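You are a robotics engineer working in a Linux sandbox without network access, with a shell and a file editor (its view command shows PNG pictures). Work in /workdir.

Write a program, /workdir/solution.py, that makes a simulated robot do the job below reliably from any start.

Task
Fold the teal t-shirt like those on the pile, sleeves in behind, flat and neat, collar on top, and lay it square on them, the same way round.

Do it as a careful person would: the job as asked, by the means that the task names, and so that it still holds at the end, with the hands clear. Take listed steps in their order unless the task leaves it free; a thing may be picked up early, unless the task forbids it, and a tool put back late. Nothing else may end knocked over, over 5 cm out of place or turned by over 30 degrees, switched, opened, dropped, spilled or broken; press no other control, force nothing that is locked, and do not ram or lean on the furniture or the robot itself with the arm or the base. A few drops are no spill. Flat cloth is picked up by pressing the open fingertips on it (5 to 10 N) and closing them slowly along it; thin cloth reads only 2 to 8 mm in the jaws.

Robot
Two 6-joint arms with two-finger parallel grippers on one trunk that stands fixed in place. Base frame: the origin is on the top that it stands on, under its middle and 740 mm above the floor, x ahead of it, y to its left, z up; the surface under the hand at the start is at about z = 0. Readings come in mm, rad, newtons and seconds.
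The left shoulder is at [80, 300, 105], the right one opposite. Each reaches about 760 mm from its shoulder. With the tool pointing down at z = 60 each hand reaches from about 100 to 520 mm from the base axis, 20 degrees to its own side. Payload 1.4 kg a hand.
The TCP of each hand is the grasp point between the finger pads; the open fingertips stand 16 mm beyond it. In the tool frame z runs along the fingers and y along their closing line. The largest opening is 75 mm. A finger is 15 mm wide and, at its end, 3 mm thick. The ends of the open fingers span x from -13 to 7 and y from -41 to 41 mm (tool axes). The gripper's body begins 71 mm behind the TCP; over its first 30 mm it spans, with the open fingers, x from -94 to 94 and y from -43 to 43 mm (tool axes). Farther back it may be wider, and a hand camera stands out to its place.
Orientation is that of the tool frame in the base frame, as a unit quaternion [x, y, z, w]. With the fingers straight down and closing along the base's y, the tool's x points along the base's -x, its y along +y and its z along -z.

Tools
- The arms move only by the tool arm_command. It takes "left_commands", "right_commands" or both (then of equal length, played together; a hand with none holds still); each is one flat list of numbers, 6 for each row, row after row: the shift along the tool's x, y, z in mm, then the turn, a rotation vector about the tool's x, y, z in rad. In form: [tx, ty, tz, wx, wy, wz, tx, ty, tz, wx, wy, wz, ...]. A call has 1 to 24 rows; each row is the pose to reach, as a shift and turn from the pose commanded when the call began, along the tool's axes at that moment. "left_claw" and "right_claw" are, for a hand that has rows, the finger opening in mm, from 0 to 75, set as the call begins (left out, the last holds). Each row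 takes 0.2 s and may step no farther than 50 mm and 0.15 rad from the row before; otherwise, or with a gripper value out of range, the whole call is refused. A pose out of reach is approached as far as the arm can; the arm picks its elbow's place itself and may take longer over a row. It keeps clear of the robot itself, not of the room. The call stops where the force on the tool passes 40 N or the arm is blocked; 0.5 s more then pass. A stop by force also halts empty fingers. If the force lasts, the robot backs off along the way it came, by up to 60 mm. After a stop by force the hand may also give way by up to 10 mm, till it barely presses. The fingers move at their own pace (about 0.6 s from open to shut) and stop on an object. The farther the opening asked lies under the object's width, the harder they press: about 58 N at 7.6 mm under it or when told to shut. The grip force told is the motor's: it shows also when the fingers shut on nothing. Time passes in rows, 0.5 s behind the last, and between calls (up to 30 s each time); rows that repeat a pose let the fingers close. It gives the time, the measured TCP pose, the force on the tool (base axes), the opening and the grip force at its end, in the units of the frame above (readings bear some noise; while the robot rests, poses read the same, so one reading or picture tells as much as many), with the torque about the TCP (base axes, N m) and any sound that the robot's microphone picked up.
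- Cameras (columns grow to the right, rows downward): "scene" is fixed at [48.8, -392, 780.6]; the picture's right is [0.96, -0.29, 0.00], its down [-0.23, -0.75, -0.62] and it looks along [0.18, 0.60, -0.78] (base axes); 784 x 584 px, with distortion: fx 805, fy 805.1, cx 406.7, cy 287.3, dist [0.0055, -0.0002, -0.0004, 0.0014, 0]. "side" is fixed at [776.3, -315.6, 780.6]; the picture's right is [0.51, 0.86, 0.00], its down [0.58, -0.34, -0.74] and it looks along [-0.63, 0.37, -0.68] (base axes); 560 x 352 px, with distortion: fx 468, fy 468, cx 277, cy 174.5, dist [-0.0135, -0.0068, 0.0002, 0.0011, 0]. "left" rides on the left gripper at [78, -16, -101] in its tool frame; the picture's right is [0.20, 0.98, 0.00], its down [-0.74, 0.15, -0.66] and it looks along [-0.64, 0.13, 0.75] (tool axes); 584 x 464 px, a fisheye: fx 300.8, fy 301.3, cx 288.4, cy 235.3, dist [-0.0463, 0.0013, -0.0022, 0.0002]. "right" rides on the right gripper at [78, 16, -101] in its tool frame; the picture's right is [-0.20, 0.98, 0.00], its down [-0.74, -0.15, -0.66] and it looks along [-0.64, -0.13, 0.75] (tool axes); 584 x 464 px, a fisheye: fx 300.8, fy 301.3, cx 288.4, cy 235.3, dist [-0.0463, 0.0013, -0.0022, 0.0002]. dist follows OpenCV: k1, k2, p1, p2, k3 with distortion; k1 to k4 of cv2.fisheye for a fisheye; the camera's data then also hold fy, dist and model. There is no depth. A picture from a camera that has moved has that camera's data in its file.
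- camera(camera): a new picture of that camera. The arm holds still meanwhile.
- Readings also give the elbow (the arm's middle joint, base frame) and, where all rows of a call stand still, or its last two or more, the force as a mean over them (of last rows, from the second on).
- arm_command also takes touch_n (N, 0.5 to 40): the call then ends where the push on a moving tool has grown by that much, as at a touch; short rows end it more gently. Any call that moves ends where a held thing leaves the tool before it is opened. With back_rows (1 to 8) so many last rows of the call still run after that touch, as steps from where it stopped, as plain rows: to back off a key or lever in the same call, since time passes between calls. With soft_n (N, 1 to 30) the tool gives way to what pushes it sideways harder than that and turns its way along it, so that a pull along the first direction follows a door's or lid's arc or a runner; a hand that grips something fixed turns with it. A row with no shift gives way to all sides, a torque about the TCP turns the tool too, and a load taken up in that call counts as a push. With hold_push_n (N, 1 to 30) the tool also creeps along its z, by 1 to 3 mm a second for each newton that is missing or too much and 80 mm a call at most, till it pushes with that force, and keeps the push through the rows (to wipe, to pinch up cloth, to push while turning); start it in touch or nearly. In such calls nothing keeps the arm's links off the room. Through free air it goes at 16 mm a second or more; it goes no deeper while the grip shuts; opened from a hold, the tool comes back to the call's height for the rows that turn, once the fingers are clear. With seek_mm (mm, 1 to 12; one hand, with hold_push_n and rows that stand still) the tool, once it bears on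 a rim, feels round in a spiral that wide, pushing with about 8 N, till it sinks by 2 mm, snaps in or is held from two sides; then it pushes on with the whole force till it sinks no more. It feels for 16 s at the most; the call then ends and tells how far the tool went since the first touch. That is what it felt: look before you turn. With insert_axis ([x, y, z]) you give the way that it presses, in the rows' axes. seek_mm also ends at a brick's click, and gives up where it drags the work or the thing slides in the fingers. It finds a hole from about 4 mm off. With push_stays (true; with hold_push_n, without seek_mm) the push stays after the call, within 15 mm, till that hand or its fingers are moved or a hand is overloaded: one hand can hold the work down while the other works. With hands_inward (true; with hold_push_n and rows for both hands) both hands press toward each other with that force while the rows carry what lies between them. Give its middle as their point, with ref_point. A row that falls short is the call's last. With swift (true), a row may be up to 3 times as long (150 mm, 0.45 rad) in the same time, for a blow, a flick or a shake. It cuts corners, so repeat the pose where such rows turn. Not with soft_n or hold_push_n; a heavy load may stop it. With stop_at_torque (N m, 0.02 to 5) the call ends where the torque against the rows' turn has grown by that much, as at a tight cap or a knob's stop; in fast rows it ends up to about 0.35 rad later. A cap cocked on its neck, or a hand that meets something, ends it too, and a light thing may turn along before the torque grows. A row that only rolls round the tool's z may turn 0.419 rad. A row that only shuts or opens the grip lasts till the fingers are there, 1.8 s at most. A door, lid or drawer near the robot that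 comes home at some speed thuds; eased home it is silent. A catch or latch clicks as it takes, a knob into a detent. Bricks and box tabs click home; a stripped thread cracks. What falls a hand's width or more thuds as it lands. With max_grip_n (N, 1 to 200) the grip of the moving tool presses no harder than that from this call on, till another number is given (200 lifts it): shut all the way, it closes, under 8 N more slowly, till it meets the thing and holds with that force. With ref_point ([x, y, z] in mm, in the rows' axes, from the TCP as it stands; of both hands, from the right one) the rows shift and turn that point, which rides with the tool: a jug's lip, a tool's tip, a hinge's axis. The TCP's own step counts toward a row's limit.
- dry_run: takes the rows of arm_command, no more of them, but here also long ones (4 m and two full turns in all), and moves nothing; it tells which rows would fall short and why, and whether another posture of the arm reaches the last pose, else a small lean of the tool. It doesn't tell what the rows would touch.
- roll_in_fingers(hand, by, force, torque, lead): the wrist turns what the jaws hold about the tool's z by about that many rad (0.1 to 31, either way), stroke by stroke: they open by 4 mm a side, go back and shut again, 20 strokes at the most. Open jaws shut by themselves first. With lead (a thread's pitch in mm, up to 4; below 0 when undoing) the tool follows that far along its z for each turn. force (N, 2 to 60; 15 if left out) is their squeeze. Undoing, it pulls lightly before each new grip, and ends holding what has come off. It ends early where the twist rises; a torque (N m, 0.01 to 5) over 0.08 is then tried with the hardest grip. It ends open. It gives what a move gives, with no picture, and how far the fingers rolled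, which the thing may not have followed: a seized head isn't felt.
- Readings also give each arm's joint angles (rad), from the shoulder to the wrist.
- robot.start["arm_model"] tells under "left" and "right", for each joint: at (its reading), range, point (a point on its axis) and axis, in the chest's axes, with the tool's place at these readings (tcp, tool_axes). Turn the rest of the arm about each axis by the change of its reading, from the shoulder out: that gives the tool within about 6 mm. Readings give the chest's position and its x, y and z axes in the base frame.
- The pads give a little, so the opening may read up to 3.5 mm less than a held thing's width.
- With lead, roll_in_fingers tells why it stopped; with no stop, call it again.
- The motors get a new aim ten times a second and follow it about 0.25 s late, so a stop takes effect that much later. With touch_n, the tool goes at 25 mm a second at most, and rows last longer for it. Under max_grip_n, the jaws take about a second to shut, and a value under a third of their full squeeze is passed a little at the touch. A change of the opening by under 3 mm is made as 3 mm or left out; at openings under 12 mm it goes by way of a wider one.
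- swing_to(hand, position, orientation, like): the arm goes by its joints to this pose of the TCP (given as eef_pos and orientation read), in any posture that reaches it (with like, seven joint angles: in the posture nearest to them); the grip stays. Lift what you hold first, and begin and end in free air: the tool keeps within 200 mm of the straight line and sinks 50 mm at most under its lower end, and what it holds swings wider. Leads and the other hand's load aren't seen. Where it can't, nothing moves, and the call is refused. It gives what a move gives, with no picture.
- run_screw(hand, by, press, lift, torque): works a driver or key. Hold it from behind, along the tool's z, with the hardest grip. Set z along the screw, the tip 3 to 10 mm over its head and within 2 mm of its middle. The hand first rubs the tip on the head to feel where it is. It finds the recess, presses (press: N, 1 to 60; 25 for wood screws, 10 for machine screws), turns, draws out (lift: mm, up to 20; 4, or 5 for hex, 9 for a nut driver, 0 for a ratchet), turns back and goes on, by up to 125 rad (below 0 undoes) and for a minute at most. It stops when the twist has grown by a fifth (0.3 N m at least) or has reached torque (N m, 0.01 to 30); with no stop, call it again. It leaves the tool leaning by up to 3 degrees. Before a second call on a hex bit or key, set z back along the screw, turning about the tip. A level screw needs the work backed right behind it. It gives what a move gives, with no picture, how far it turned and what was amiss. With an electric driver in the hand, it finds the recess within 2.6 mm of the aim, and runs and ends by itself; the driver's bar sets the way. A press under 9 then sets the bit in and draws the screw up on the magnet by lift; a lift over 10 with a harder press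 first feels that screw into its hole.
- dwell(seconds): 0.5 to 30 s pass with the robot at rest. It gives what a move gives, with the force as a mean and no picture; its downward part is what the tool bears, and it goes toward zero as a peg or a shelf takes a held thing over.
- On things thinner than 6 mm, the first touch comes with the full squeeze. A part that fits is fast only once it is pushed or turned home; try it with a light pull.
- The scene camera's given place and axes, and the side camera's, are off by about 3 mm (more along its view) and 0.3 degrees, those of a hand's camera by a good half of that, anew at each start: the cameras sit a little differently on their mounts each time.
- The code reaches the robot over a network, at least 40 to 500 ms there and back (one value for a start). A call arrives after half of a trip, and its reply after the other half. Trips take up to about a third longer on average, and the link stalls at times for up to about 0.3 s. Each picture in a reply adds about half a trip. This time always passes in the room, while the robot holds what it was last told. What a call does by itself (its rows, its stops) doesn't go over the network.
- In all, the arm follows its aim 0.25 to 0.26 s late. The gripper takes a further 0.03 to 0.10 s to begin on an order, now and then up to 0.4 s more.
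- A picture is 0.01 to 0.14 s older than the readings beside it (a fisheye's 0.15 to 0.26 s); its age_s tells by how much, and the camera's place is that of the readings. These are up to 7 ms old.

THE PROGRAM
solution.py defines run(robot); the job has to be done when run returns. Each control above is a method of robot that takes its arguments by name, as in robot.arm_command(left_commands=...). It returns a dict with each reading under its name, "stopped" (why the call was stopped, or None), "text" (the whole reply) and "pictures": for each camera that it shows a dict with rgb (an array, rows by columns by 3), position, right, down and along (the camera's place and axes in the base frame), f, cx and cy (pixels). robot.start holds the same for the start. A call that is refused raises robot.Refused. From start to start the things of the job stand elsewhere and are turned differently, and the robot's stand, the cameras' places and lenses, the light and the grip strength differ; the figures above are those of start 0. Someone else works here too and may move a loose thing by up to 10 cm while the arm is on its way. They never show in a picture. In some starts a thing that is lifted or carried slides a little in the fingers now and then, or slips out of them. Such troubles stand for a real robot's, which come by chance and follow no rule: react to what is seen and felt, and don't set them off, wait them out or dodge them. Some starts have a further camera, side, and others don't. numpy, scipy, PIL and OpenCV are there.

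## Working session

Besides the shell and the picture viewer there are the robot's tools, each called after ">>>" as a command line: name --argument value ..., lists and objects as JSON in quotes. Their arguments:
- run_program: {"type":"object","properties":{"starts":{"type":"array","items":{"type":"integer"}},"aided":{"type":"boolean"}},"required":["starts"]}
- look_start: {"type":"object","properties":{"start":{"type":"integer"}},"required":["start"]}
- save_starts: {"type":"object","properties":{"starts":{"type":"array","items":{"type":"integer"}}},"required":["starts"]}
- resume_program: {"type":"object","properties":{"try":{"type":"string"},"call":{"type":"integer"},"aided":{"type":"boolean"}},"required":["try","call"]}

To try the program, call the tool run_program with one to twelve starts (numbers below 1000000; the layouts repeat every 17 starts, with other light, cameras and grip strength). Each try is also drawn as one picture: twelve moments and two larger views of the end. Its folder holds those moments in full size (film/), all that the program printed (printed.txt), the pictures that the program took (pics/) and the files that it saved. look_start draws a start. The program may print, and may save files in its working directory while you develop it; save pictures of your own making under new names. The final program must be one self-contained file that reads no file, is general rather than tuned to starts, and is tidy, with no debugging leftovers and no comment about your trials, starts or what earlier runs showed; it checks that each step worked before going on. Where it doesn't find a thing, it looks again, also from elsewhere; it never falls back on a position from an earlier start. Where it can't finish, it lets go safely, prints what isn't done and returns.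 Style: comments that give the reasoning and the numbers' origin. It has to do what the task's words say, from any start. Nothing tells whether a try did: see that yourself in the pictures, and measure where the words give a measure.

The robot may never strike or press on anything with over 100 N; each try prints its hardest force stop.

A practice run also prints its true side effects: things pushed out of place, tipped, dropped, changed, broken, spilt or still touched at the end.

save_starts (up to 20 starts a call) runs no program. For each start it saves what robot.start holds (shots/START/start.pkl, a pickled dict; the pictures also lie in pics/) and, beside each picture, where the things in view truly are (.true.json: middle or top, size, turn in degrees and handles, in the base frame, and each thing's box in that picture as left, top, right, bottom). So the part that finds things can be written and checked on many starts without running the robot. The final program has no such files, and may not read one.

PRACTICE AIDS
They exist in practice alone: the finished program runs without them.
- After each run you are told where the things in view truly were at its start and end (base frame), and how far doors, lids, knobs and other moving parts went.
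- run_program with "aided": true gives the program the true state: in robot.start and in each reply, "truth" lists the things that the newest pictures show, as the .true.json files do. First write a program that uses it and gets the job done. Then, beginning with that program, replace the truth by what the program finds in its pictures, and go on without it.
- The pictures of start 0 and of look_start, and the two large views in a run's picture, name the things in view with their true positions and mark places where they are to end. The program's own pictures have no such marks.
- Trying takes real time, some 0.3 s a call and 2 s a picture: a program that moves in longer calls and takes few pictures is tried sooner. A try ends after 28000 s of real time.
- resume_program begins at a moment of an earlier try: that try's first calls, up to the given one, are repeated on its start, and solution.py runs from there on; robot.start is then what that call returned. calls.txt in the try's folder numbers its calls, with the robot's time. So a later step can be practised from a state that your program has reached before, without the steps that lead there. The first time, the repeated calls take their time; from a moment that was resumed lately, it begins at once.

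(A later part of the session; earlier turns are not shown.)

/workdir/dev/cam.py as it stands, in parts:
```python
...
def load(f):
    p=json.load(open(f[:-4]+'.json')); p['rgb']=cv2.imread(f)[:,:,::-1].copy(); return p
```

```bash
cd /workdir/dev; ls; cat p1_base.py
```

```text
base0.py
cal.pkl
cal.py
cal2.py
cam.py
e1.py
e2.py
e3.py
e4.py
kin.py
lay.py
mk.sh
p1_base.py
p2_see.py
p8_dev.py
ps.py
sheet.py
sheet_right.png
sheet_scene.png
sheet_side.png
tpl.py
v.png
v2.png
import cv2
import numpy as np
from scipy.spatial import cKDTree
from scipy.spatial.transform import Rotation

HANDS = ("left", "right")
UP = np.array([0.0, 0.0, 1.0])
TIP = 16.0          # the fingertips stand this far beyond the TCP (robot's data)
rad = np.radians


class GiveUp(Exception):
    """A step failed and can't be put right."""


# ---------------------------------------------------------------- geometry

def rot(w):
    return cv2.Rodrigues(np.asarray(w, float))[0]


def rotvec(R):
    return Rotation.from_matrix(R).as_rotvec()


def unit(v):
    return np.asarray(v, float) / np.linalg.norm(v)


def heading(yaw):
    return np.array([np.cos(yaw), np.sin(yaw), 0.0])


def wrap(a):
    return (a + np.pi) % (2 * np.pi) - np.pi


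def tool(yaw, pitch=0.0, roll=0.0):
    """Fingers down with the hand's camera looking along yaw and the jaws closing across it;
    pitch swings the tips forward, roll swings them to the left."""
    return rot([0, 0, yaw]) @ rot([roll, 0, 0]) @ rot([0, -pitch, 0]) @ np.diag([-1.0, 1.0, -1.0])


class Frame:
    """A place and heading on the table: u runs towards the collar, v to the left of it."""

    def __init__(self, origin, yaw):
        self.origin = np.array([origin[0], origin[1], 0.0])
        self.yaw = float(yaw)
        self.u, self.v = heading(yaw), heading(yaw + np.pi / 2)

    def at(self, u, v, z=0.0):
        return self.origin + u * self.u + v * self.v + z * UP

    def local(self, points):
        d = np.asarray(points, float)[..., :2] - self.origin[:2]
        return np.stack([d @ self.u[:2], d @ self.v[:2]], -1)

    def __repr__(self):
        return "(%.0f, %.0f, %.1f deg)" % (*self.origin[:2], np.degrees(self.yaw))


# ---------------------------------------------------------------- arms

class Arm:
    """One arm's kinematics, and how its true pose differs from the one that it reads.
    Poses are (place of the point between the fingertips, tool axes)."""

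    # The error's parameters: six joint offsets (rad), the sag of joints 2 to 4 (rad per N m)
    # and a shift (mm). Means and spreads are those of a calibration against a known outline.
    ERROR_MEAN = np.array([0, -.02, .02, 0, 0, 0, .0023, -.003, .008, 0, 0, 0])
    ERROR_SPREAD = np.array([.012, .02, .03, .05, .04, .05, .001, .003, .004, 10, 6, 5])
    STIFFNESS = np.array([80, 80, 80, 30, 10, 10]) * 1e3    # N mm per rad, from pressing on the top

    def __init__(self, name, start):
        model = start["arm_model"][name]
        self.name, self.side = name, 1 if name == "left" else -1
        self.used = [i for i, a in enumerate(model["axis"]) if np.linalg.norm(a) > 0.5]
        chest = np.array(start["chest position"])
        self.q0 = np.array(model["at"])[self.used]
        self.limits = np.array(model["range"])[self.used]
        self.points = np.array(model["point"])[self.used] + chest
        self.axes = np.array([unit(model["axis"][i]) for i in self.used])
        self.R0 = Rotation.from_matrix(np.array(model["tool_axes"]).T).as_matrix()
        self.tip0 = np.array(model["tcp"]) + chest + TIP * self.R0[:, 2]
        self.base = self.points[0] * [1, 1, 0]
        self.error = self.ERROR_MEAN.copy()
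        self.read(start)
        self.aim = self.reading         # the commanded pose, as the motors count

    def read(self, reply):
        R = Rotation.from_quat(reply[self.name + "_orientation"]).as_matrix()
        self.reading = (np.array(reply[self.name + "_eef_pos"]) + TIP * R[:, 2], R)
        self.q = np.array(reply[self.name + "_joint angles"])[self.used]
        self.gap = reply[self.name + "_finger_gap"]
        self.force = np.array(reply[self.name + "_force"])

    def forward(self, q):
        """Tip, tool axes, and each joint's point and axis at these angles."""
        R, t = np.eye(3), np.zeros(3)
        points, axes = np.empty((6, 3)), np.empty((6, 3))
        for i in range(6):
            points[i], axes[i] = R @ self.points[i] + t, R @ self.axes[i]
            R = R @ rot(self.axes[i] * (q[i] - self.q0[i]))
            t = points[i] - R @ self.points[i]
        return R @ self.tip0 + t, R @ self.R0, points, axes

    def inverse(self, pose, q=None, margin=0.0):
        """Joint angles for a pose, and by how many mm they miss it (1 rad counts as 200 mm)."""
        low, high = self.limits[:, 0] + margin, self.limits[:, 1] - margin
        if q is None:
            d = pose[0] - self.base
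            q = np.r_[np.arctan2(d[1], d[0]) * self.axes[0][2], self.q0[1:]]
        q, last = np.clip(q, low, high), np.inf
        for _ in range(40):
            tip, R, points, axes = self.forward(q)
            e = np.r_[pose[0] - tip, 200 * cv2.Rodrigues(pose[1] @ R.T)[0].ravel()]
            miss = np.linalg.norm(e)
            if miss < 0.3 or abs(last - miss) < 0.02:
                break
            last = miss
            J = np.vstack([np.cross(axes, tip - points).T, 200 * axes.T])
            dq = np.linalg.solve(J.T @ J + 100 * np.eye(6), J.T @ e)
            q = np.clip(q + dq * min(1.0, 0.5 / np.abs(dq).max()), low, high)
        return q, miss

    def error_map(self, q):
        """The linear map from the error's parameters to the hand's (shift at the origin, turn)."""
        tip, _, points, axes = self.forward(q)
        # rough masses (kg) of upper arm, forearm, wrist and gripper, for the joints' loads
        links = [((points[1] + points[2]) / 2, 1.4, 1), ((points[2] + points[3]) / 2, 1.0, 2),
                 (points[4], 0.5, 3), ((points[5] + tip) / 2, 0.8, 5)]
        load = [sum(m * np.cross(c - points[j], -9.8e-3 * UP) @ axes[j] for c, m, on in links if on >= j)
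                for j in (1, 2, 3)]
        screws = np.vstack([np.cross(points, axes).T, axes.T])
        return np.hstack([screws, screws[:, 1:4] * load, np.eye(6)[:, :3]])

    def corrected(self, pose, q, sign=1):
        """A read pose made true (sign 1), or a true one as the motors would read it (-1)."""
        e = sign * self.error_map(q) @ self.error
        return pose[0] + e[:3] + np.cross(e[3:], pose[0]), rot(e[3:]) @ pose[1]

    @property
    def pose(self):
        return self.corrected(self.reading, self.q)

    def for_motors(self, pose, q=None):
        q, _ = self.inverse(pose, q)
        return self.corrected(pose, q, -1), q

    def reaches(self, pose, margin=0.06):
        """Whether the true pose can be taken, with every joint that far (rad) from its end and
        the elbow bent by 20 degrees more, where the arm still follows its aim well."""
        aim, q = self.for_motors(pose)
        q, miss = self.inverse(aim, q, margin)
        return miss < 1.5 and q[2] > self.limits[2, 0] + 0.45

    def pressing(self, newtons):
        """The aim that makes the soft joints press straight down from where the hand stands."""
        tip, _, points, axes = self.forward(self.q)
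        J = np.cross(axes, tip - points)
        dq = J @ (-newtons * UP) / self.STIFFNESS
        return self.reading[0] + dq @ J, rot(dq @ axes) @ self.reading[1]


def between(a, b, t):
    return a[0] + (b[0] - a[0]) * t, a[1] @ rot(t * rotvec(a[1].T @ b[1]))


class Robot:
    """Moves the hands through true poses; keeps track of what the arms were told."""

    def __init__(self, robot):
        self.robot = robot
        self.arms = {h: Arm(h, robot.start) for h in HANDS}
        self.fixed = [c for c in robot.start["pictures"] if c not in HANDS]
        self.reply = robot.start

    def play(self, aims, claws=None, **options):
        """Run rows of aims (as the motors count). True if all were run to their end."""
        count = len(next(iter(aims.values())))
        for first in range(0, count, 24):
            call = dict(options)
            for h, rows in aims.items():
                tip, R = self.arms[h].aim
                flat = []
                for p, Q in rows[first:first + 24]:
                    flat += [*(R.T @ (p - TIP * Q[:, 2] - tip + TIP * R[:, 2])), *rotvec(R.T @ Q)]
                call[h + "_commands"] = [float(x) for x in flat]
                if claws and claws.get(h) is not None and first == 0:
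                    call[h + "_claw"] = float(claws[h])
            self.reply = self.robot.arm_command(**call)
            whole = not self.reply["stopped"] and "out of reach" not in self.reply["text"]
            for h, arm in self.arms.items():
                arm.read(self.reply)
                if h in aims:
                    arm.aim = aims[h][first:first + 24][-1] if whole else arm.reading
            if not whole:
                note("cut short:", self.reply["stopped"], [l for l in self.reply["text"].split("\n") if "reach" in l])
                return False
        return True

    def rows(self, ways, step):
        """Straight rows through each hand's true waypoints, the hands keeping in step."""
        aims = {}
        for h, way in ways.items():
            q, aims[h] = self.arms[h].q, [self.arms[h].aim]
            for pose in way:
                aim, q = self.arms[h].for_motors(pose, q)
                aims[h].append(aim)
        rows = {h: [] for h in ways}
        for k in range(len(next(iter(ways.values())))):
            legs = {h: aims[h][k:k + 2] for h in ways}
            n = max(int(np.ceil(max(np.linalg.norm(b[0] - a[0]) / step,
                                    np.linalg.norm(rotvec(a[1].T @ b[1])) / 0.14, 1e-3))) for a, b in legs.values())
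            for h, (a, b) in legs.items():
                rows[h] += [between(a, b, (i + 1) / n) for i in range(n)]
        return rows

    def move(self, ways, step=40.0, claws=None, rest=0, **options):
        rows = self.rows(ways, step)
        return self.play({h: r + r[-1:] * rest for h, r in rows.items()}, claws, **options)

    def hold(self, hands, rows=1, claws=None, **options):
        return self.play({h: [self.arms[h].aim] * rows for h in hands}, claws, **options)

    def travel(self, goals, claws=None):
        """Take empty hands to true poses by their joints, a way that is in reach throughout."""
        plans = {}
        for h, pose in goals.items():
            arm = self.arms[h]
            aim, q = arm.for_motors(pose)
            plans[h] = (arm.inverse(arm.aim, arm.q)[0], arm.inverse(aim, q)[0], aim)
        for n in range(1, 49):
            rows = {}
            for h, (qa, qb, aim) in plans.items():
                arm = self.arms[h]
                rows[h] = [arm.aim] + [arm.forward(qa + (qb - qa) * i / n)[:2] for i in range(1, n)] + [aim]
            if all(np.linalg.norm(b[0] - a[0]) < 46 and np.linalg.norm(rotvec(a[1].T @ b[1])) < 0.145
                   for r in rows.values() for a, b in zip(r, r[1:])):
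                break
        whole = self.play({h: r[1:] for h, r in rows.items()}, claws)
        self.settle(goals)
        return whole

    def settle(self, hands):
        """In free air a lasting gap between aim and reading is sag or lost count: take it over."""
        for h in hands:
            arm = self.arms[h]
            arm.aim = between(arm.aim, arm.reading, 0.5)

    def look(self, camera):
        picture = self.robot.camera(camera=camera)["pictures"][camera]
        return View(picture, self.arms.get(camera))
```

```bash
cd /workdir/dev; cat p2_see.py; cat p8_dev.py; cat e4.py; cat mk.sh; cat ps.py
```

```text
# ---------------------------------------------------------------- seeing

class View:
    """A picture, sorted into teal cloth, yellow cloth and bare top, with its camera."""

    def __init__(self, picture, arm=None):
        self.picture, self.arm = picture, arm
        self.place = np.array(picture["position"], float)
        self.axes = np.array([picture[k] for k in ("right", "down", "along")], float)
        self.error_map = arm.error_map(arm.q) if arm else None
        self.own = np.zeros(6)      # this picture's own shift and turn, beyond its arm's error
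        r, g, b = cv2.split(cv2.GaussianBlur(picture["rgb"].astype(np.float32), (0, 0), 0.8))
        total = r + g + b + 30      # the 30 keeps the grain of dark parts from counting as colour
        # Shares of the brightness hold under shadows and exposure. Green less red: teal 0.1 to
        # 0.3, the top -0.08 to -0.2, the robot near 0. Green less blue: yellow over 0.2.
        self.green, self.warm, self.bright = (g - r) / total, (g - b) / total, total
        self.teal = (self.green > 0.06) & (self.warm > -0.05) & (total > 95)
        self.yellow = (self.warm + self.green > 0.125) & (self.green < 0.02) & (total > 150)
        self.bare = (self.green < -0.055) & (self.warm + self.green < 0.07) & (total > 110)

    def camera(self):
        """The camera's true place and axes."""
        e = self.own.copy()
        if self.arm:
            a = self.error_map @ self.arm.error
            e += np.r_[a[:3] + np.cross(a[3:], self.place), a[3:]]
        return self.place + e[:3], self.axes @ rot(e[3:]).T

    def lens(self, x, y, z):
        """Directions in the camera's axes to pixels."""
        p = self.picture
        k = p.get("dist", np.zeros(5))
        if p.get("model") == "fisheye":
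            r = np.hypot(x, y)
            t = np.arctan2(r, z)
            s = t * (1 + t**2 * (k[0] + t**2 * (k[1] + t**2 * (k[2] + t**2 * k[3])))) / np.maximum(r, 1e-9)
            a, b, seen = x * s, y * s, t < 1.04      # the lens's circle ends at about 61 degrees
        else:
            x, y = x / np.maximum(z, 1e-3), y / np.maximum(z, 1e-3)
            r = np.minimum(x * x + y * y, 2.0)
            s = 1 + r * (k[0] + r * (k[1] + r * k[4]))
            a = x * s + 2 * k[2] * x * y + k[3] * (r + 2 * x * x)
            b = y * s + 2 * k[3] * x * y + k[2] * (r + 2 * y * y)
            seen = r < 2.0
        return np.where(seen, p["f"] * a + p["cx"], -9), np.where(seen, p.get("fy", p["f"]) * b + p["cy"], -9)

    def rays(self, pixels):
        """Pixels to unit directions in the camera's axes."""
        p = self.picture
        K = np.array([[p["f"], 0, p["cx"]], [0, p.get("fy", p["f"]), p["cy"]], [0, 0, 1.0]])
        if len(pixels) == 0:
            return np.zeros((0, 3))
        undo = cv2.fisheye.undistortPoints if p.get("model") == "fisheye" else cv2.undistortPoints
        flat = undo(np.asarray(pixels, float)[:, None], K, np.asarray(p.get("dist", np.zeros(5)), float))[:, 0]
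        d = np.c_[flat, np.ones(len(flat))]
        return d / np.linalg.norm(d, axis=1)[:, None]

    def sample(self, image, points):
        """The image's values where these points of the room appear; 0 outside the picture."""
        place, axes = self.camera()
        x, y = self.lens(*np.moveaxis((points - place) @ axes.T, -1, 0))
        return cv2.remap(image.astype(np.float32), x.astype(np.float32), y.astype(np.float32), cv2.INTER_LINEAR)

    def ground(self, rays, z):
        """Where rays meet the level z."""
        place, axes = self.camera()
        d = rays @ axes
        return place + d * ((z - place[2]) / np.minimum(d[:, 2], -1e-3))[:, None]

    def rim(self, inside, core, outside):
        """Rays to the pixels where a colour ends against another (not where the robot hides it)."""
        def near(mask, size):
            return cv2.dilate(mask.astype(np.uint8), np.ones((size, size), np.uint8)) > 0
        core = cv2.morphologyEx(core.astype(np.uint8), cv2.MORPH_OPEN, np.ones((3, 3), np.uint8))
        rows, columns = np.nonzero(inside & near(~inside, 3) & near(core, 5) & near(outside, 7))
        rays = self.rays(np.c_[columns, rows])
        return rays[(rays @ self.camera()[1])[:, 2] < -0.35]     # flatter rays are too unsure

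    def teal_rim(self):
        return self.rim(self.green > 0.02, self.teal, self.bare)


def grid(frame, u, v, z, cell):
    """Points of a level patch: rows go along u, columns along v."""
    a, b = np.meshgrid(np.arange(*u, cell), np.arange(*v, cell), indexing="ij")
    return frame.origin + a[..., None] * frame.u + b[..., None] * frame.v + z * UP


def vote(views, points, colour):
    """For each point +1 where the views show that colour, -1 for another, 0 where none sees it.
    A view counts the more, the more steeply it looks down on the point."""
    total, weight = 0.0, 1e-3
    for view in views:
        d = points - view.camera()[0]
        steep = (d[..., 2] ** 2 / (d ** 2).sum(-1)) ** 2
        known = view.sample(view.teal | view.yellow | view.bare, points) * steep
        total = total + 2 * view.sample(getattr(view, colour), points) * steep - known
        weight = weight + known
    return total / weight


class Outline:
    """A closed outline, symmetric about u, given by its left half from bottom to top."""

    def __init__(self, half):
        self.corners = np.array([(u, -v) for u, v in half[::-1] if v] + list(half), float)
        points, normals = [], []
        for a, b in zip(self.corners, np.roll(self.corners, -1, 0)):
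            n, t = int(np.linalg.norm(b - a)), unit(b - a)
            points += list(a + (b - a) * np.arange(n)[:, None] / n)
            normals += [(-t[1], t[0])] * n
        self.points, self.normals, self.tree = np.array(points), np.array(normals), cKDTree(points)

    def offsets(self, local):
        """How far outside the outline points lie, its normals there, and their plain distance."""
        distance, i = self.tree.query(local)
        return ((local - self.points[i]) * self.normals[i]).sum(1), self.normals[i], distance

    def find(self, views, colour, z):
        """The rough frame in which the outline best covers that colour, in any direction."""
        cell, u, v = 8.0, (-300, 1000), (-1000, 800)
        seen = vote(views, grid(Frame((0, 0), 0), u, v, z, cell), colour).astype(np.float32)
        middle = self.corners.mean(0)
        half = int(np.linalg.norm(self.corners - middle, axis=1).max() / cell) + 2
        best = (-np.inf, None)
        for yaw in rad(np.arange(0, 360, 5)):
            turned = (self.corners - middle) @ rot([0, 0, yaw])[:2, :2].T / cell + half
            shape = np.zeros((2 * half + 1,) * 2, np.float32)
            cv2.fillPoly(shape, [np.round(turned[:, ::-1] * 16).astype(np.int32)], 1.0, shift=4)
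            _, score, _, (j, i) = cv2.minMaxLoc(cv2.matchTemplate(seen, shape, cv2.TM_CCORR))
            if score > best[0]:
                centre = Frame((u[0] + (i + half) * cell, v[0] + (j + half) * cell), yaw)
                best = (score, Frame(centre.at(*-middle), yaw), score / shape.sum())
        return best[1], best[2]


# The spread shirt (mm), measured in a fixed camera's picture, from the middle of its hem: hem
# corner, armpit, sleeve end, shoulder seam, collar and the back of the neck.
SHIRT = Outline([(0, 166), (261, 167), (246, 203), (336, 260), (397, 162), (436, 64), (448, 54),
                 (439, 44), (434, 24), (433, 0)])
CLOTH_Z = 4.0       # the height of the spread shirt's rim


def calibrate(views, arms, frame):
    """Fit the shirt's frame, both arms' errors and each picture's own small error together, so
    that the rims in all pictures fall on the outline. Gives the frame and each view's share of
    rim points within 5 mm of it."""
    rims = [v.teal_rim() for v in views]
    rims = [r[::len(r) // 250 + 1] for r in rims]
    first = {h: 3 + 12 * i for i, h in enumerate(HANDS)}
    size = 27 + 6 * len(views)
    # a fixed camera is good to 3 mm and 0.3 degrees (robot's data); a hand's adds its joints' play
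    own = [[1.5] * 3 + [.007] * 3 if v.arm else [3.0] * 3 + [.005] * 3 for v in views]
    spread = np.r_[1e3, 1e3, 10, Arm.ERROR_SPREAD, Arm.ERROR_SPREAD, np.ravel(own)]
    for tolerance in (30, 30, 20, 15, 10, 7, 5, 4, 3, 3, 3, 3):
        off = np.r_[0, 0, 0, np.ravel([arms[h].error - Arm.ERROR_MEAN for h in HANDS]),
                    np.ravel([v.own for v in views])]
        H, g, shares = np.diag(spread ** -2.0), -off / spread ** 2, []
        for k, (view, rays) in enumerate(zip(views, rims)):
            if len(rays) < 20:
                shares.append(None)
                continue
            points = view.ground(rays, CLOTH_Z)
            miss, n, distance = SHIRT.offsets(frame.local(points))
            n = n[:, :1] * frame.u + n[:, 1:] * frame.v
            d = points - view.camera()[0]
            pull = n - np.outer((n * d).sum(1) / d[:, 2], UP)   # the miss's change as the ray shifts
            J = np.zeros((len(miss), size))
            J[:, :2], J[:, 2] = -n[:, :2], -np.cross(points - frame.origin, n)[:, 2]
            J[:, 27 + 6 * k:33 + 6 * k] = np.c_[pull, np.cross(d, pull)]
            if view.arm:
                at = first[view.arm.name]
                J[:, at:at + 12] = np.c_[pull, np.cross(points, pull)] @ view.error_map
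            # neighbouring rim points err alike: each is given 5 mm, more where the ray lies flat
            weight = 1 / (25 * (pull ** 2).sum(1)) / (1 + (distance / tolerance) ** 2) ** 2
            H, g = H + J.T @ (J * weight[:, None]), g - J.T @ (weight * miss)
            shares.append(float(np.mean(distance < 5)))
        step = np.linalg.solve(H, g)
        frame = Frame(frame.origin[:2] + step[:2], frame.yaw + step[2])
        for h in HANDS:
            arms[h].error = arms[h].error + step[first[h]:first[h] + 12]
        for k, view in enumerate(views):
            view.own = view.own + step[27 + 6 * k:33 + 6 * k]
    return frame, shares


def look_pose(arm, azimuth, reach, z, spin=0.0, pitch=0.0):
    """A pose by its bearing from the arm's foot (degrees, towards the other arm) and distance."""
    yaw = -arm.side * rad(azimuth)
    return arm.base + reach * heading(yaw) + z * UP, tool(yaw - arm.side * rad(spin), rad(pitch))


import os, pickle, time
LOG=[]
def note(*a):
    print(*[np.round(x,1) if isinstance(x,(np.ndarray,float)) else x for x in a], flush=True)
def variant():
    return int(os.getcwd().split('start')[-1].split('_')[0])
def truth(bot):
    T=bot.robot.start.get('truth') if 'truth' not in bot.reply else bot.reply['truth']
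    return {t['name']:t for t in T} if T else {}
def true_frame(t):
    oc=np.array(t['own_corners']); hem=(oc[0]+oc[1])/2; u=np.array(t['neck'])-hem
    return Frame(hem,np.arctan2(u[1],u[0]))
def show(bot,tag):
    for h,a in bot.arms.items():
        note(' ',tag,h[0],'t',bot.reply['clock'],'tip',a.pose[0],'lag',a.reading[0]-a.aim[0],np.degrees(rotvec(a.reading[1]@a.aim[1].T)),'F',a.force,'gap',a.gap,bot.reply[h+'_grip_force'])
def topdown(views,frame,u=(-80,520),v=(-320,320),z=4,cell=1.):
    P=grid(frame,u,v,z,cell); tot=0; w=1e-9
    for vw in views:
        d=P-vw.camera()[0]; s=(d[...,2]**2/(d**2).sum(-1))**4/(d**2).sum(-1)*1e5*vw.picture['f']**2/9e4
        ok=(vw.bright>150)&((abs(vw.green)>.04)|(vw.warm>.12)|((vw.bright>560)&bool(vw.arm)))
        k=(vw.sample(ok,P)*s)**2
        tot=tot+vw.sample(vw.picture['rgb'],P)*k[...,None]; w=w+k
    im=(tot/w[...,None]).astype('u1')[::-1,::-1,::-1].copy()
    for a in np.arange(np.ceil(u[0]/50)*50,u[1],50):
        for b in np.arange(np.ceil(v[0]/50)*50,v[1],50): cv2.drawMarker(im,(int((v[1]-b)/cell)-1,int((u[1]-a)/cell)-1),(255,255,255) if a and b else (0,0,255),0,5)
    return im
def run(robot):
    t0=time.time(); bot=Robot(robot); A=bot.arms
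    views=[View(robot.start['pictures'][c],A.get(c)) for c in robot.start['pictures']]
    for a in [(15,330,125,35),(50,235,130,0),(55,170,130,-35),(30,400,100,10,20)]:
        bot.travel({h:look_pose(A[h],*a) for h in HANDS},claws={h:0 for h in HANDS}); show(bot,'look')
        views+=[bot.look(h) for h in HANDS]
    t=time.process_time()
    f,sc=SHIRT.find(views,'teal',CLOTH_Z); note('rough',f,sc*100,time.process_time()-t)
    f,sh=calibrate(views,A,f); note('fine',f,[None if s is None else round(s,2) for s in sh],time.process_time()-t)
    note('truth',true_frame(truth(bot)['teal t-shirt']))
    for h in HANDS: note(h,np.degrees(A[h].error[:6]),A[h].error[6:9]*1e3,A[h].error[9:])
    cv2.imwrite('top.png',topdown(views,f))
    pickle.dump((robot.start,[(v.picture,v.arm and v.arm.name,v.error_map) for v in views]),open('log.pkl','wb'))
cd /workdir; cat dev/p[1-8]_*.py dev/$1.py > solution.py; python3 -m py_compile solution.py && echo built; date
import sys,cv2,glob,os
sys.path.insert(0,'/workdir/dev')
from sheet import sheet
run=sys.argv[1]; cols=int(sys.argv[2]); w=int(sys.argv[3]); pats=sys.argv[4:]
d=glob.glob(f'/workdir/runs/{run}*')[0]
fs=[]
for p in pats: fs+=sorted(glob.glob(f'{d}/{p}' if '.' in p else f'{d}/pics/*{p}*.png'))
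cv2.imwrite('/workdir/dev/v.png',sheet([(os.path.basename(f)[:-4],cv2.imread(f)) for f in fs],cols,w))
```

```bash
cd /workdir/dev; cat e3.py; ls ../runs; ls ../runs/003*; ls ../runs/003*/pics
```

```text
def extra(r):
    return [l for l in r['text'].split('\n') if not l.startswith(('left_','right_','chest','clock','left joints','right joints'))]
def run(robot):
    t0=time.time()
    b=Bot(robot); log=[]
    def rec(c):
        p=b.cam(c); d={k:v for k,v in b.last.items() if k!='pictures'}; d['cam']=c; d['pic']=p; log.append(d)
    def pol(h,az,r,z,pitch,spin=0):
        sg=1 if h=='left' else -1; az=D(az)*sg
        return (np.array([60+r*np.cos(az),300*sg+r*np.sin(az),z]),tool(az,D(pitch))@rot([0,0,D(spin)*sg]))
    def go(**k):
        r=b.go(**k); e=extra(r)
        if e:
            print(e)
            for h in b.cmd: b.cmd[h]=b.pose(h)
    go(left=pol('left',0,280,260,30),right=pol('right',0,280,260,30))
    go(left=pol('left',70,280,270,35),right=pol('right',70,280,270,35)); rec('scene'); rec('side')
    go(left=pol('left',0,280,260,30),right=pol('right',0,280,260,30)); rec('left'); rec('right')
    for h in ('left','right'):
        for a in [(-40,300,260,30,0),(-40,400,250,30,0),(-45,300,120,0,0),(-45,300,120,0,45),(-45,300,120,0,-45),(-60,260,60,0,-50),(-30,450,60,20,0),(-30,500,60,35,30),(-30,350,200,20,0),(-30,250,300,40,0),(-20,200,130,0,60),(-40,300,260,30,0)]:
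            go(**{h:pol(h,*a)}); rec(h)
        go(**{h:pol(h,0,280,260,30)}); rec(h)
    pickle.dump(log,open('log.pkl','wb'))
    print(time.time()-t0)
002_start1
003_start3
004_start2
004_start3
005_start1
005_start10
005_start2
005_start6
005_start7
005_start8
006_start1033
006_start12
006_start13
006_start15
006_start24
006_start4
006_start41
006_start500005
006_start58
006_start6
006_start7
006_start888888
calls.txt
film
film.png
pics
printed.txt
solution.py
000_left.json
000_left.png
000_right.json
000_right.png
000_scene.json
000_scene.png
000_side.json
000_side.png
003_scene.json
003_scene.png
004_side.json
004_side.png
005_left.json
005_left.png
006_right.json
006_right.png
011_scene.json
011_scene.png
012_side.json
012_side.png
013_left.json
013_left.png
014_right.json
014_right.png
017_scene.json
017_scene.png
018_side.json
018_side.png
019_left.json
019_left.png
020_right.json
020_right.png
022_scene.json
022_scene.png
023_side.json
023_side.png
024_left.json
024_left.png
025_right.json
025_right.png
027_scene.json
027_scene.png
028_side.json
028_side.png
033_scene.json
033_scene.png
034_side.json
034_side.png
```

View /workdir/start0/pics/000_scene.png

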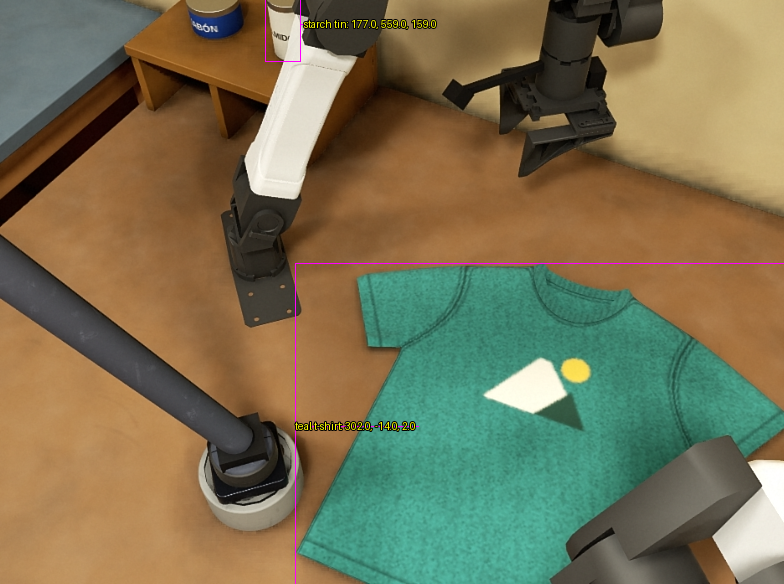

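View /workdir/start0/pics/000_side.png

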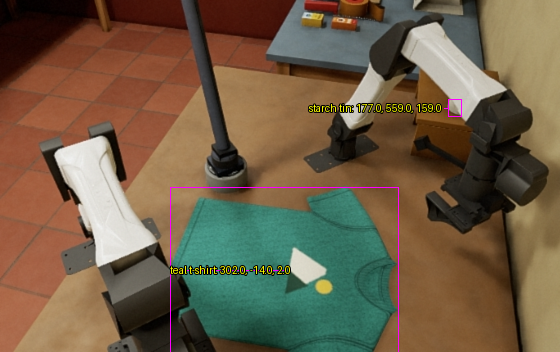

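```bash
cd /workdir/dev; cat e2.py; cat ../runs/003*/printed.txt | head -60; cat ../runs/003*/calls.txt | cut -c1-150
```

```text
def extra(r):
    return [l for l in r['text'].split('\n') if not l.startswith(('left_','right_','chest','clock','left joints','right joints'))]
def run(robot):
    t0=time.time()
    b=Bot(robot)
    home={h:b.cmd[h] for h in b.cmd}
    for step in (40,25,12):
        r=b.go(left=([523,-78,70],tool(D(-6),D(30))),right=([136,-34,70],tool(D(-6))),step=step); b.show(f'go{step}'); print(extra(r))
        r=b.still(['left','right'],3); b.show('still'); print(extra(r))
        r=b.go(left=home['left'],right=home['right'],step=step); b.show('home'); print(extra(r))
        r=b.still(['left','right'],3); b.show('still'); print(extra(r))
        for h in b.cmd: b.cmd[h]=b.pose(h)
        r=b.go(left=home['left'],right=home['right'],step=10); b.show('home2'); print(extra(r))
    for step,ex in ((40,0),(40,3),(20,0)):
        r=b.go(left=([400,0,100],tool(D(-6),D(20))),step=step,extra=ex); b.show(f'L{step}'); print(extra(r))
        r=b.go(left=home['left'],step=step,extra=ex); b.show('home'); print(extra(r))
    print(time.time()-t0)
    c,C=b.cmd['left']
    print(robot.dry_run(left_commands=[float(x) for x in list(C.T@(np.array([700,-100,30])-c))+[0,0,0]]))
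/workdir/runs/003_start3 ['Refused', 'start']
dict_keys(['stopped', 'text', 'clock', 'left_eef_pos', 'left_orientation', 'left_force', 'left_torque', 'left_finger_gap', 'left_grip_force', 'left_joint angles', 'left_elbow', 'right_eef_pos', 'right_orientation', 'right_force', 'right_torque', 'right_finger_gap', 'right_grip_force', 'right_joint angles', 'right_elbow', 'chest position', 'chest axes', 'truth', 'pictures', 'arm_model'])
{'name': 'teal t-shirt', 'centre': [352.0, 36.0, 2.0], 'corners': [[141.0, 228.0, 2.0], [103.0, -103.0, 2.0], [437.0, -227.0, 3.0], [494.0, 274.0, 3.0]], 'top_z': 8.0, 'own_corners': [[141.0, 228.0, 2.0], [103.0, -103.0, 2.0], [437.0, -227.0, 3.0], [494.0, 274.0, 3.0]], 'lies_open': 1.0, 'neck': [554.0, 13.0, 2.0]}
start left t 0.0 p [397.6 296.5 109.6] p-c [0. 0. 0.] dR [0. 0. 0.] F [-1.0, 0.5, -0.1] gap 74.9 0.0 None
start right t 0.0 p [ 397.3 -296.2  117.7] p-c [0. 0. 0.] dR [0. 0. 0.] F [0.0, 1.2, -0.8] gap 74.9 0.0 None
still left t 1.1 p [397.7 296.3 109.6] p-c [ 0.1 -0.2  0. ] dR [-0.  -0.  -0.1] F [-0.5, -0.1, 0.6] gap 74.9 0.0 None
still right t 1.1 p [ 397.3 -295.9  117.7] p-c [0.  0.3 0. ] dR [0. 0. 0.] F [-0.5, -0.3, -0.4] gap 74.9 0.1 None
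clock: 1.1
left_eef_pos: [397.7, 296.3, 109.6]
left_orientation: [0.001, 1.0, -0.003, -0.011]
left_force: [-0.5, -0.1, 0.6]
left_mean force: [-0.03, -0.01, -0.08]
left_torque: [-0.01, 0.03, 0.03]
left_finger_gap: 74.9
left_grip_force: 0.0
left_joint angles: [0.007, 0.45, 0.0, 1.335, 1.377, 1.566, 0.005]
left_elbow: [194.8, 299.1, 343.1]
right_eef_pos: [397.3, -295.9, 117.7]
right_orientation: [-0.001, 1.0, 0.003, -0.018]
right_force: [-0.5, -0.3, -0.4]
right_mean force: [-0.18, 0.12, 0.09]
right_torque: [0.0, 0.02, 0.01]
right_finger_gap: 74.9
right_grip_force: 0.1
right_joint angles: [0.009, 0.464, 0.0, 1.286, 1.428, 1.566, 0.005]
right_elbow: [198.0, -299.0, 341.0]
left joints allow a turn about the tool's z of: [2.094, -2.094]
right joints allow a turn about the tool's z of: [2.094, -2.094]
chest position: [0.1, 0.0, 104.9]
chest axes: [[1.0, 0.0, 0.0], [0.0, 1.0, 0.0], [0.0, 0.0, 1.0]] [] 1.5012109279632568
above left t 3.6 p [502.4 -19.5  71.8] p-c [-21.2  58.6   1.8] dR [0.5 5.1 0.8] F [-3.7, 3.2, -0.6] gap 40.1 0.1 None
above right t 3.6 p [160.4 -59.6  76.3] p-c [ 24.3 -25.9   6.3] dR [0.1 0.5 0.9] F [0.4, -2.0, -0.9] gap 40.1 0.0 None
3.8385417461395264
11.764116764068604
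low left t 5.4 p [501.  -20.7  39. ] p-c [-22.6  57.4   4. ] dR [0.3 4.8 0.8] F [9.6, -7.3, 2.1] gap 40.1 0.1 None
low right t 5.4 p [161.4 -58.8  41.1] p-c [ 25.3 -25.1   6.1] dR [0.2 0.3 0.8] F [-2.7, -1.9, 0.9] gap 40.1 0.0 None
push left t 8.7 p [511.4 -24.4  24.8] p-c [-12.2  53.7 -10.2] dR [-0.1  4.1  0.5] F [-6.5, 2.9, 4.1] gap 40.1 0.4 None
push right t 8.7 p [160.8 -57.8  20.5] p-c [ 24.7 -24.1 -14.5] dR [0.5 0.3 0.9] F [1.1, 0.1, 7.5] gap 39.8 0.1 None
clock: 8.7
left_eef_pos: [511.4, -24.4, 24.8]
left_orientation: [0.05, 0.973, -0.016, 0.224]
left_force: [-6.5, 2.9, 4.1]
left_mean force: [-7.01, 4.67, 1.27]
left_torque: [0.08, 0.06, 0.05]
left_finger_gap: 40.1
left_grip_force: 0.4
left_joint angles: [0.651, 1.033, 0.0, 0.693, 1.019, 1.792, 0.506]
left_elbow: [256.1, 150.0, 240.0]
right_eef_pos: [160.8, -57.8, 20.5]
right_orientation: [0.049, 0.999, 0.004, -0.003]
right_force: [1.1, 0.1, 7.5]
right_mean force: [0.21, 0.54, 5.37]
right_torque: [0.06, -0.04, 0.0]
right_finger_gap: 39.8
right_grip_force: 0.1
right_joint angles: [1.019, 0.11, 0.0, 2.138, 0.89, 1.562, 1.117]
right_elbow: [85.9, -258.1, 367.0]
left joints allow a turn about the tool's z of: [2.618, -1.571]
right joints allow a turn about the tool's z of: [0.873, -3.316]
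chest position: [0.1, 0.0, 104.9]
1 1.1 s arm_command
2 3.6 s arm_command
3 3.8 s camera
4 4.1 s camera
5 4.3 s camera
6 4.5 s camera
7 5.4 s arm_command
8 8.7 s arm_command
9 16.1 s arm_command
10 16.3 s camera
11 16.5 s camera
12 16.8 s camera
13 17.0 s camera
14 18.1 s arm_command
15 19.6 s arm_command
16 19.7 s camera
17 20.0 s camera
18 20.2 s camera
19 20.5 s camera
20 22.9 s arm_command
21 23.1 s camera
22 23.3 s camera
23 23.5 s camera
24 23.8 s camera
25 27.3 s arm_command
26 27.5 s camera
27 27.8 s camera
28 30.8 s arm_command
29 32.2 s arm_command
30 35.7 s arm_command
31 35.9 s camera
32 36.1 s camera
```

View /workdir/runs/003_start3/film.png

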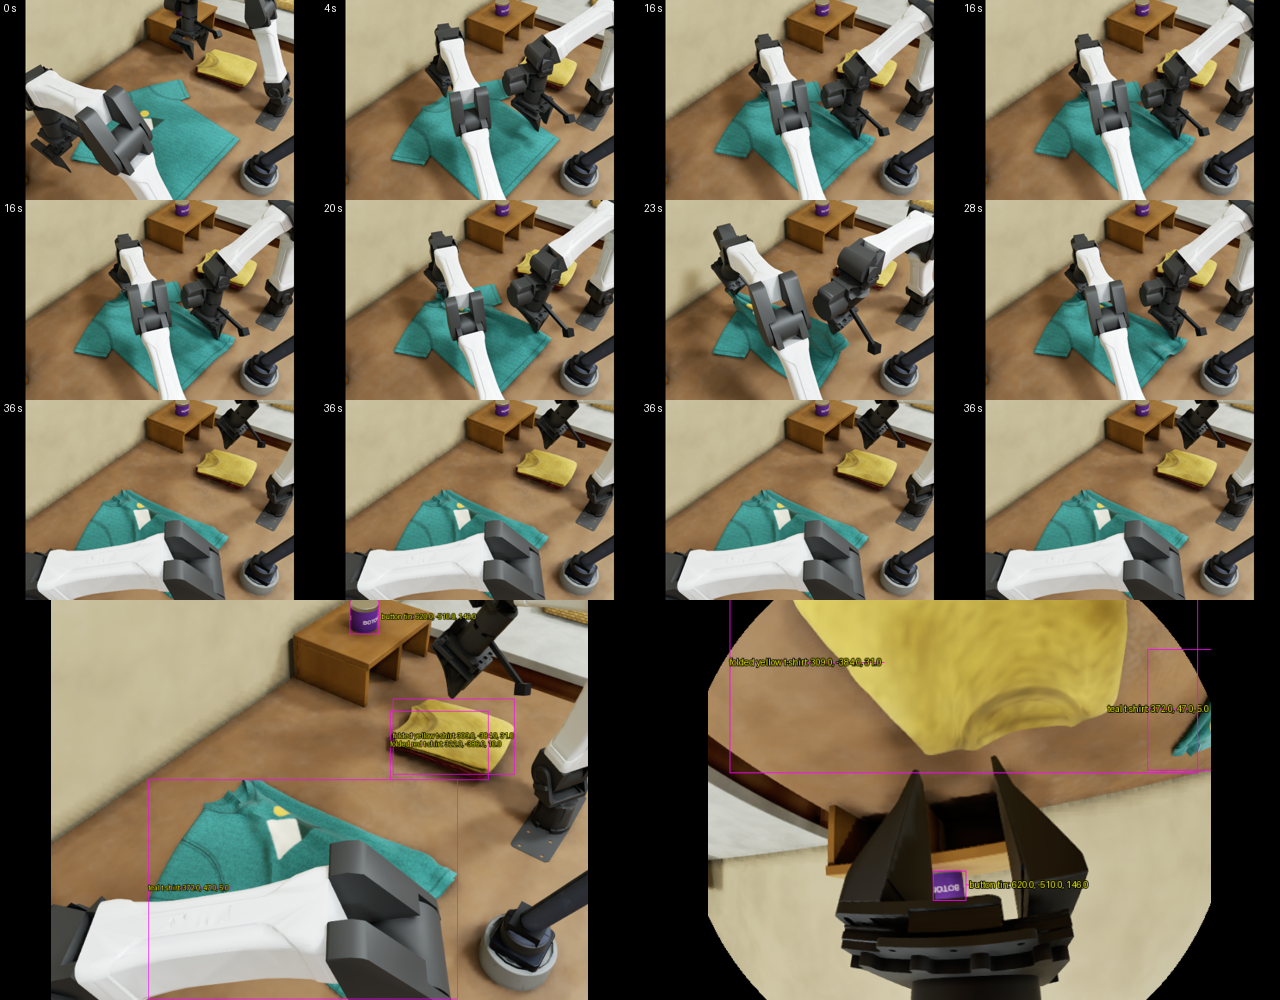

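```bash
cd /workdir/dev; grep -n -i -A3 "creep\|pushes\|went" ../runs/003*/printed.txt | head -20; grep -n "^pinch\|^lift\|^up\|^down\|^close" ../runs/003*/printed.txt; sed -n '/def run/,$p' ../runs/003*/solution.py; python3 - <<'E'
import pickle,numpy as np
s=pickle.load(open('/workdir/shots/7/start.pkl','rb'))
m=s['arm_model']['left']
for k,v in m.items(): print(k,v)
E
```

```text
62:pinch left t 16.1 p [521.3 -28.7  24.1] p-c [ -2.3  49.4 -10.9] dR [-1.1  3.2  0.3] F [-2.3, -1.0, 11.2] gap 3.6 15.7 None
63:pinch right t 16.1 p [162.9 -53.   20.3] p-c [ 26.8 -19.3 -14.7] dR [2.  0.1 0.6] F [0.3, -0.9, 9.0] gap 4.1 17.1 None
89:lift left t 19.6 p [524.8 -12.   40.2] p-c [ -0.4  52.2 -49.8] dR [-0.1  5.6  0.6] F [-3.0, 1.3, 0.6] gap 3.6 15.1 None
90:lift right t 19.6 p [165.9 -45.9  59.7] p-c [ 28.2 -26.1 -30.3] dR [ 0.  -0.1  0.7] F [0.9, -4.1, -3.4] gap 4.1 17.4 None
92:lift2 left t 22.9 p [540.9 106.3 131.9] p-c [  2.   51.3 -58.1] dR [0.7 7.3 0.1] F [-3.4, -0.2, -1.4] gap 3.6 15.1 None
93:lift2 right t 22.9 p [181.8  68.  157.4] p-c [ 30.4 -31.4 -32.6] dR [ 0.5 -0.1  0.5] F [0.2, -8.9, -5.5] gap 4.1 16.2 None
def run(robot):
    t0=time.time()
    print(os.getcwd(),[x for x in dir(robot) if not x.startswith('_')])
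    b=Bot(robot); print(robot.start.keys()); T=b.truth(); print(T['teal t-shirt'])
    sh=T['teal t-shirt']; oc=np.array(sh['own_corners']); hem=(oc[0]+oc[1])/2; u=np.array(sh['neck'])-hem; u[2]=0; u/=np.linalg.norm(u); v=np.array([-u[1],u[0],0]); hem[2]=0
    yaw=np.arctan2(u[1],u[0])
    P=lambda a,c,z: hem+a*u+c*v+[0,0,z]
    b.show('start')
    r=b.still(['left','right'],2); b.show('still'); print(r['text'],list(r.get('pictures',{}).keys()),time.time()-t0)
    RL=tool(yaw,D(20)); RR=tool(yaw+D(0),D(0))
    b.go(left=(P(415,-94,70),tool(yaw,D(30))),right=(P(25,-94,70),RR),claws={'left':40,'right':40}); b.show('above'); print(time.time()-t0)
    b.cam('scene'); b.cam('side'); b.cam('left'); b.cam('right'); print(time.time()-t0)
    b.go(left=(P(415,-94,35),tool(yaw,D(30))),right=(P(25,-94,35),RR)); b.show('low')
    r=b.still(['left','right'],12,hold_push_n=7); b.show('push'); print(r['text'],time.time()-t0)
    r=b.still(['left','right'],10,claws={'left':0,'right':0},hold_push_n=7,max_grip_n=200); b.show('pinch'); print(r['text'],time.time()-t0)
    b.cam('scene'); b.cam('side'); b.cam('left'); b.cam('right')
    r=b.still(['left','right'],2); b.show('still')
    b.go(left=(P(415,-80,90),tool(yaw,D(30))),right=(P(25,-80,90),tool(yaw,D(10))),step=20); b.show('lift');print(time.time()-t0)
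    b.cam('scene'); b.cam('side'); b.cam('left'); b.cam('right')
    b.go(left=(P(415,40,190),tool(yaw,D(45))),right=(P(25,40,190),tool(yaw,D(25))),step=20); b.show('lift2');print(time.time()-t0)
    b.cam('scene'); b.cam('side'); b.cam('left'); b.cam('right')
    b.go(left=(P(415,-94,40),tool(yaw,D(30))),right=(P(25,-94,40),tool(yaw,D(0))),step=15); b.show('lay');print(time.time()-t0)
    b.cam('scene'); b.cam('side')
    b.still(['left','right'],4,claws={'left':40,'right':40})
    b.go(left=(P(415,-94,120),tool(yaw,D(45))),right=(P(25,-94,120),tool(yaw,D(10))),step=20)
    b.go(left=([300,400,150],tool(0,D(30))),right=([300,-400,150],tool(0,D(30))))
    b.cam('scene'); b.cam('side'); print(b.truth()['teal t-shirt'],time.time()-t0)
at [0.00698, 0.45012, 0.0, 1.34617, 1.36589, 1.56643, 0.00646]
range [[-2.58309, 3.01942], [-1.53589, 2.05949], [0.0, 0.0], [0.03491, 3.05433], [-1.53589, 1.53589], [0.03491, 3.10669], [-2.05949, 2.05949]]
point [[60.0, 300.0, -40.9], [80.0, 299.8, 0.0], [80.0, 299.8, 0.0], [194.9, 299.0, 237.7], [447.1, 297.3, 241.4], [485.0, 297.1, 166.6], [444.8, 297.2, 132.1]]
axis [[0.0, 0.0, -1.0], [0.0069, 1.0, 0.0], [0.0, 0.0, 0.0], [0.0069, 1.0, 0.0], [0.0069, 1.0, 0.0], [0.9998, -0.0069, -0.0207], [0.0207, 0.0042, 0.9998]]
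slides [False, False, False, False, False, False, False]
tcp [398.1, 296.7, 2.1]
tool_axes [[-0.9998, 0.0005, 0.0207], [0.0004, 1.0, -0.0042], [-0.0207, -0.0042, -0.9998]]
```

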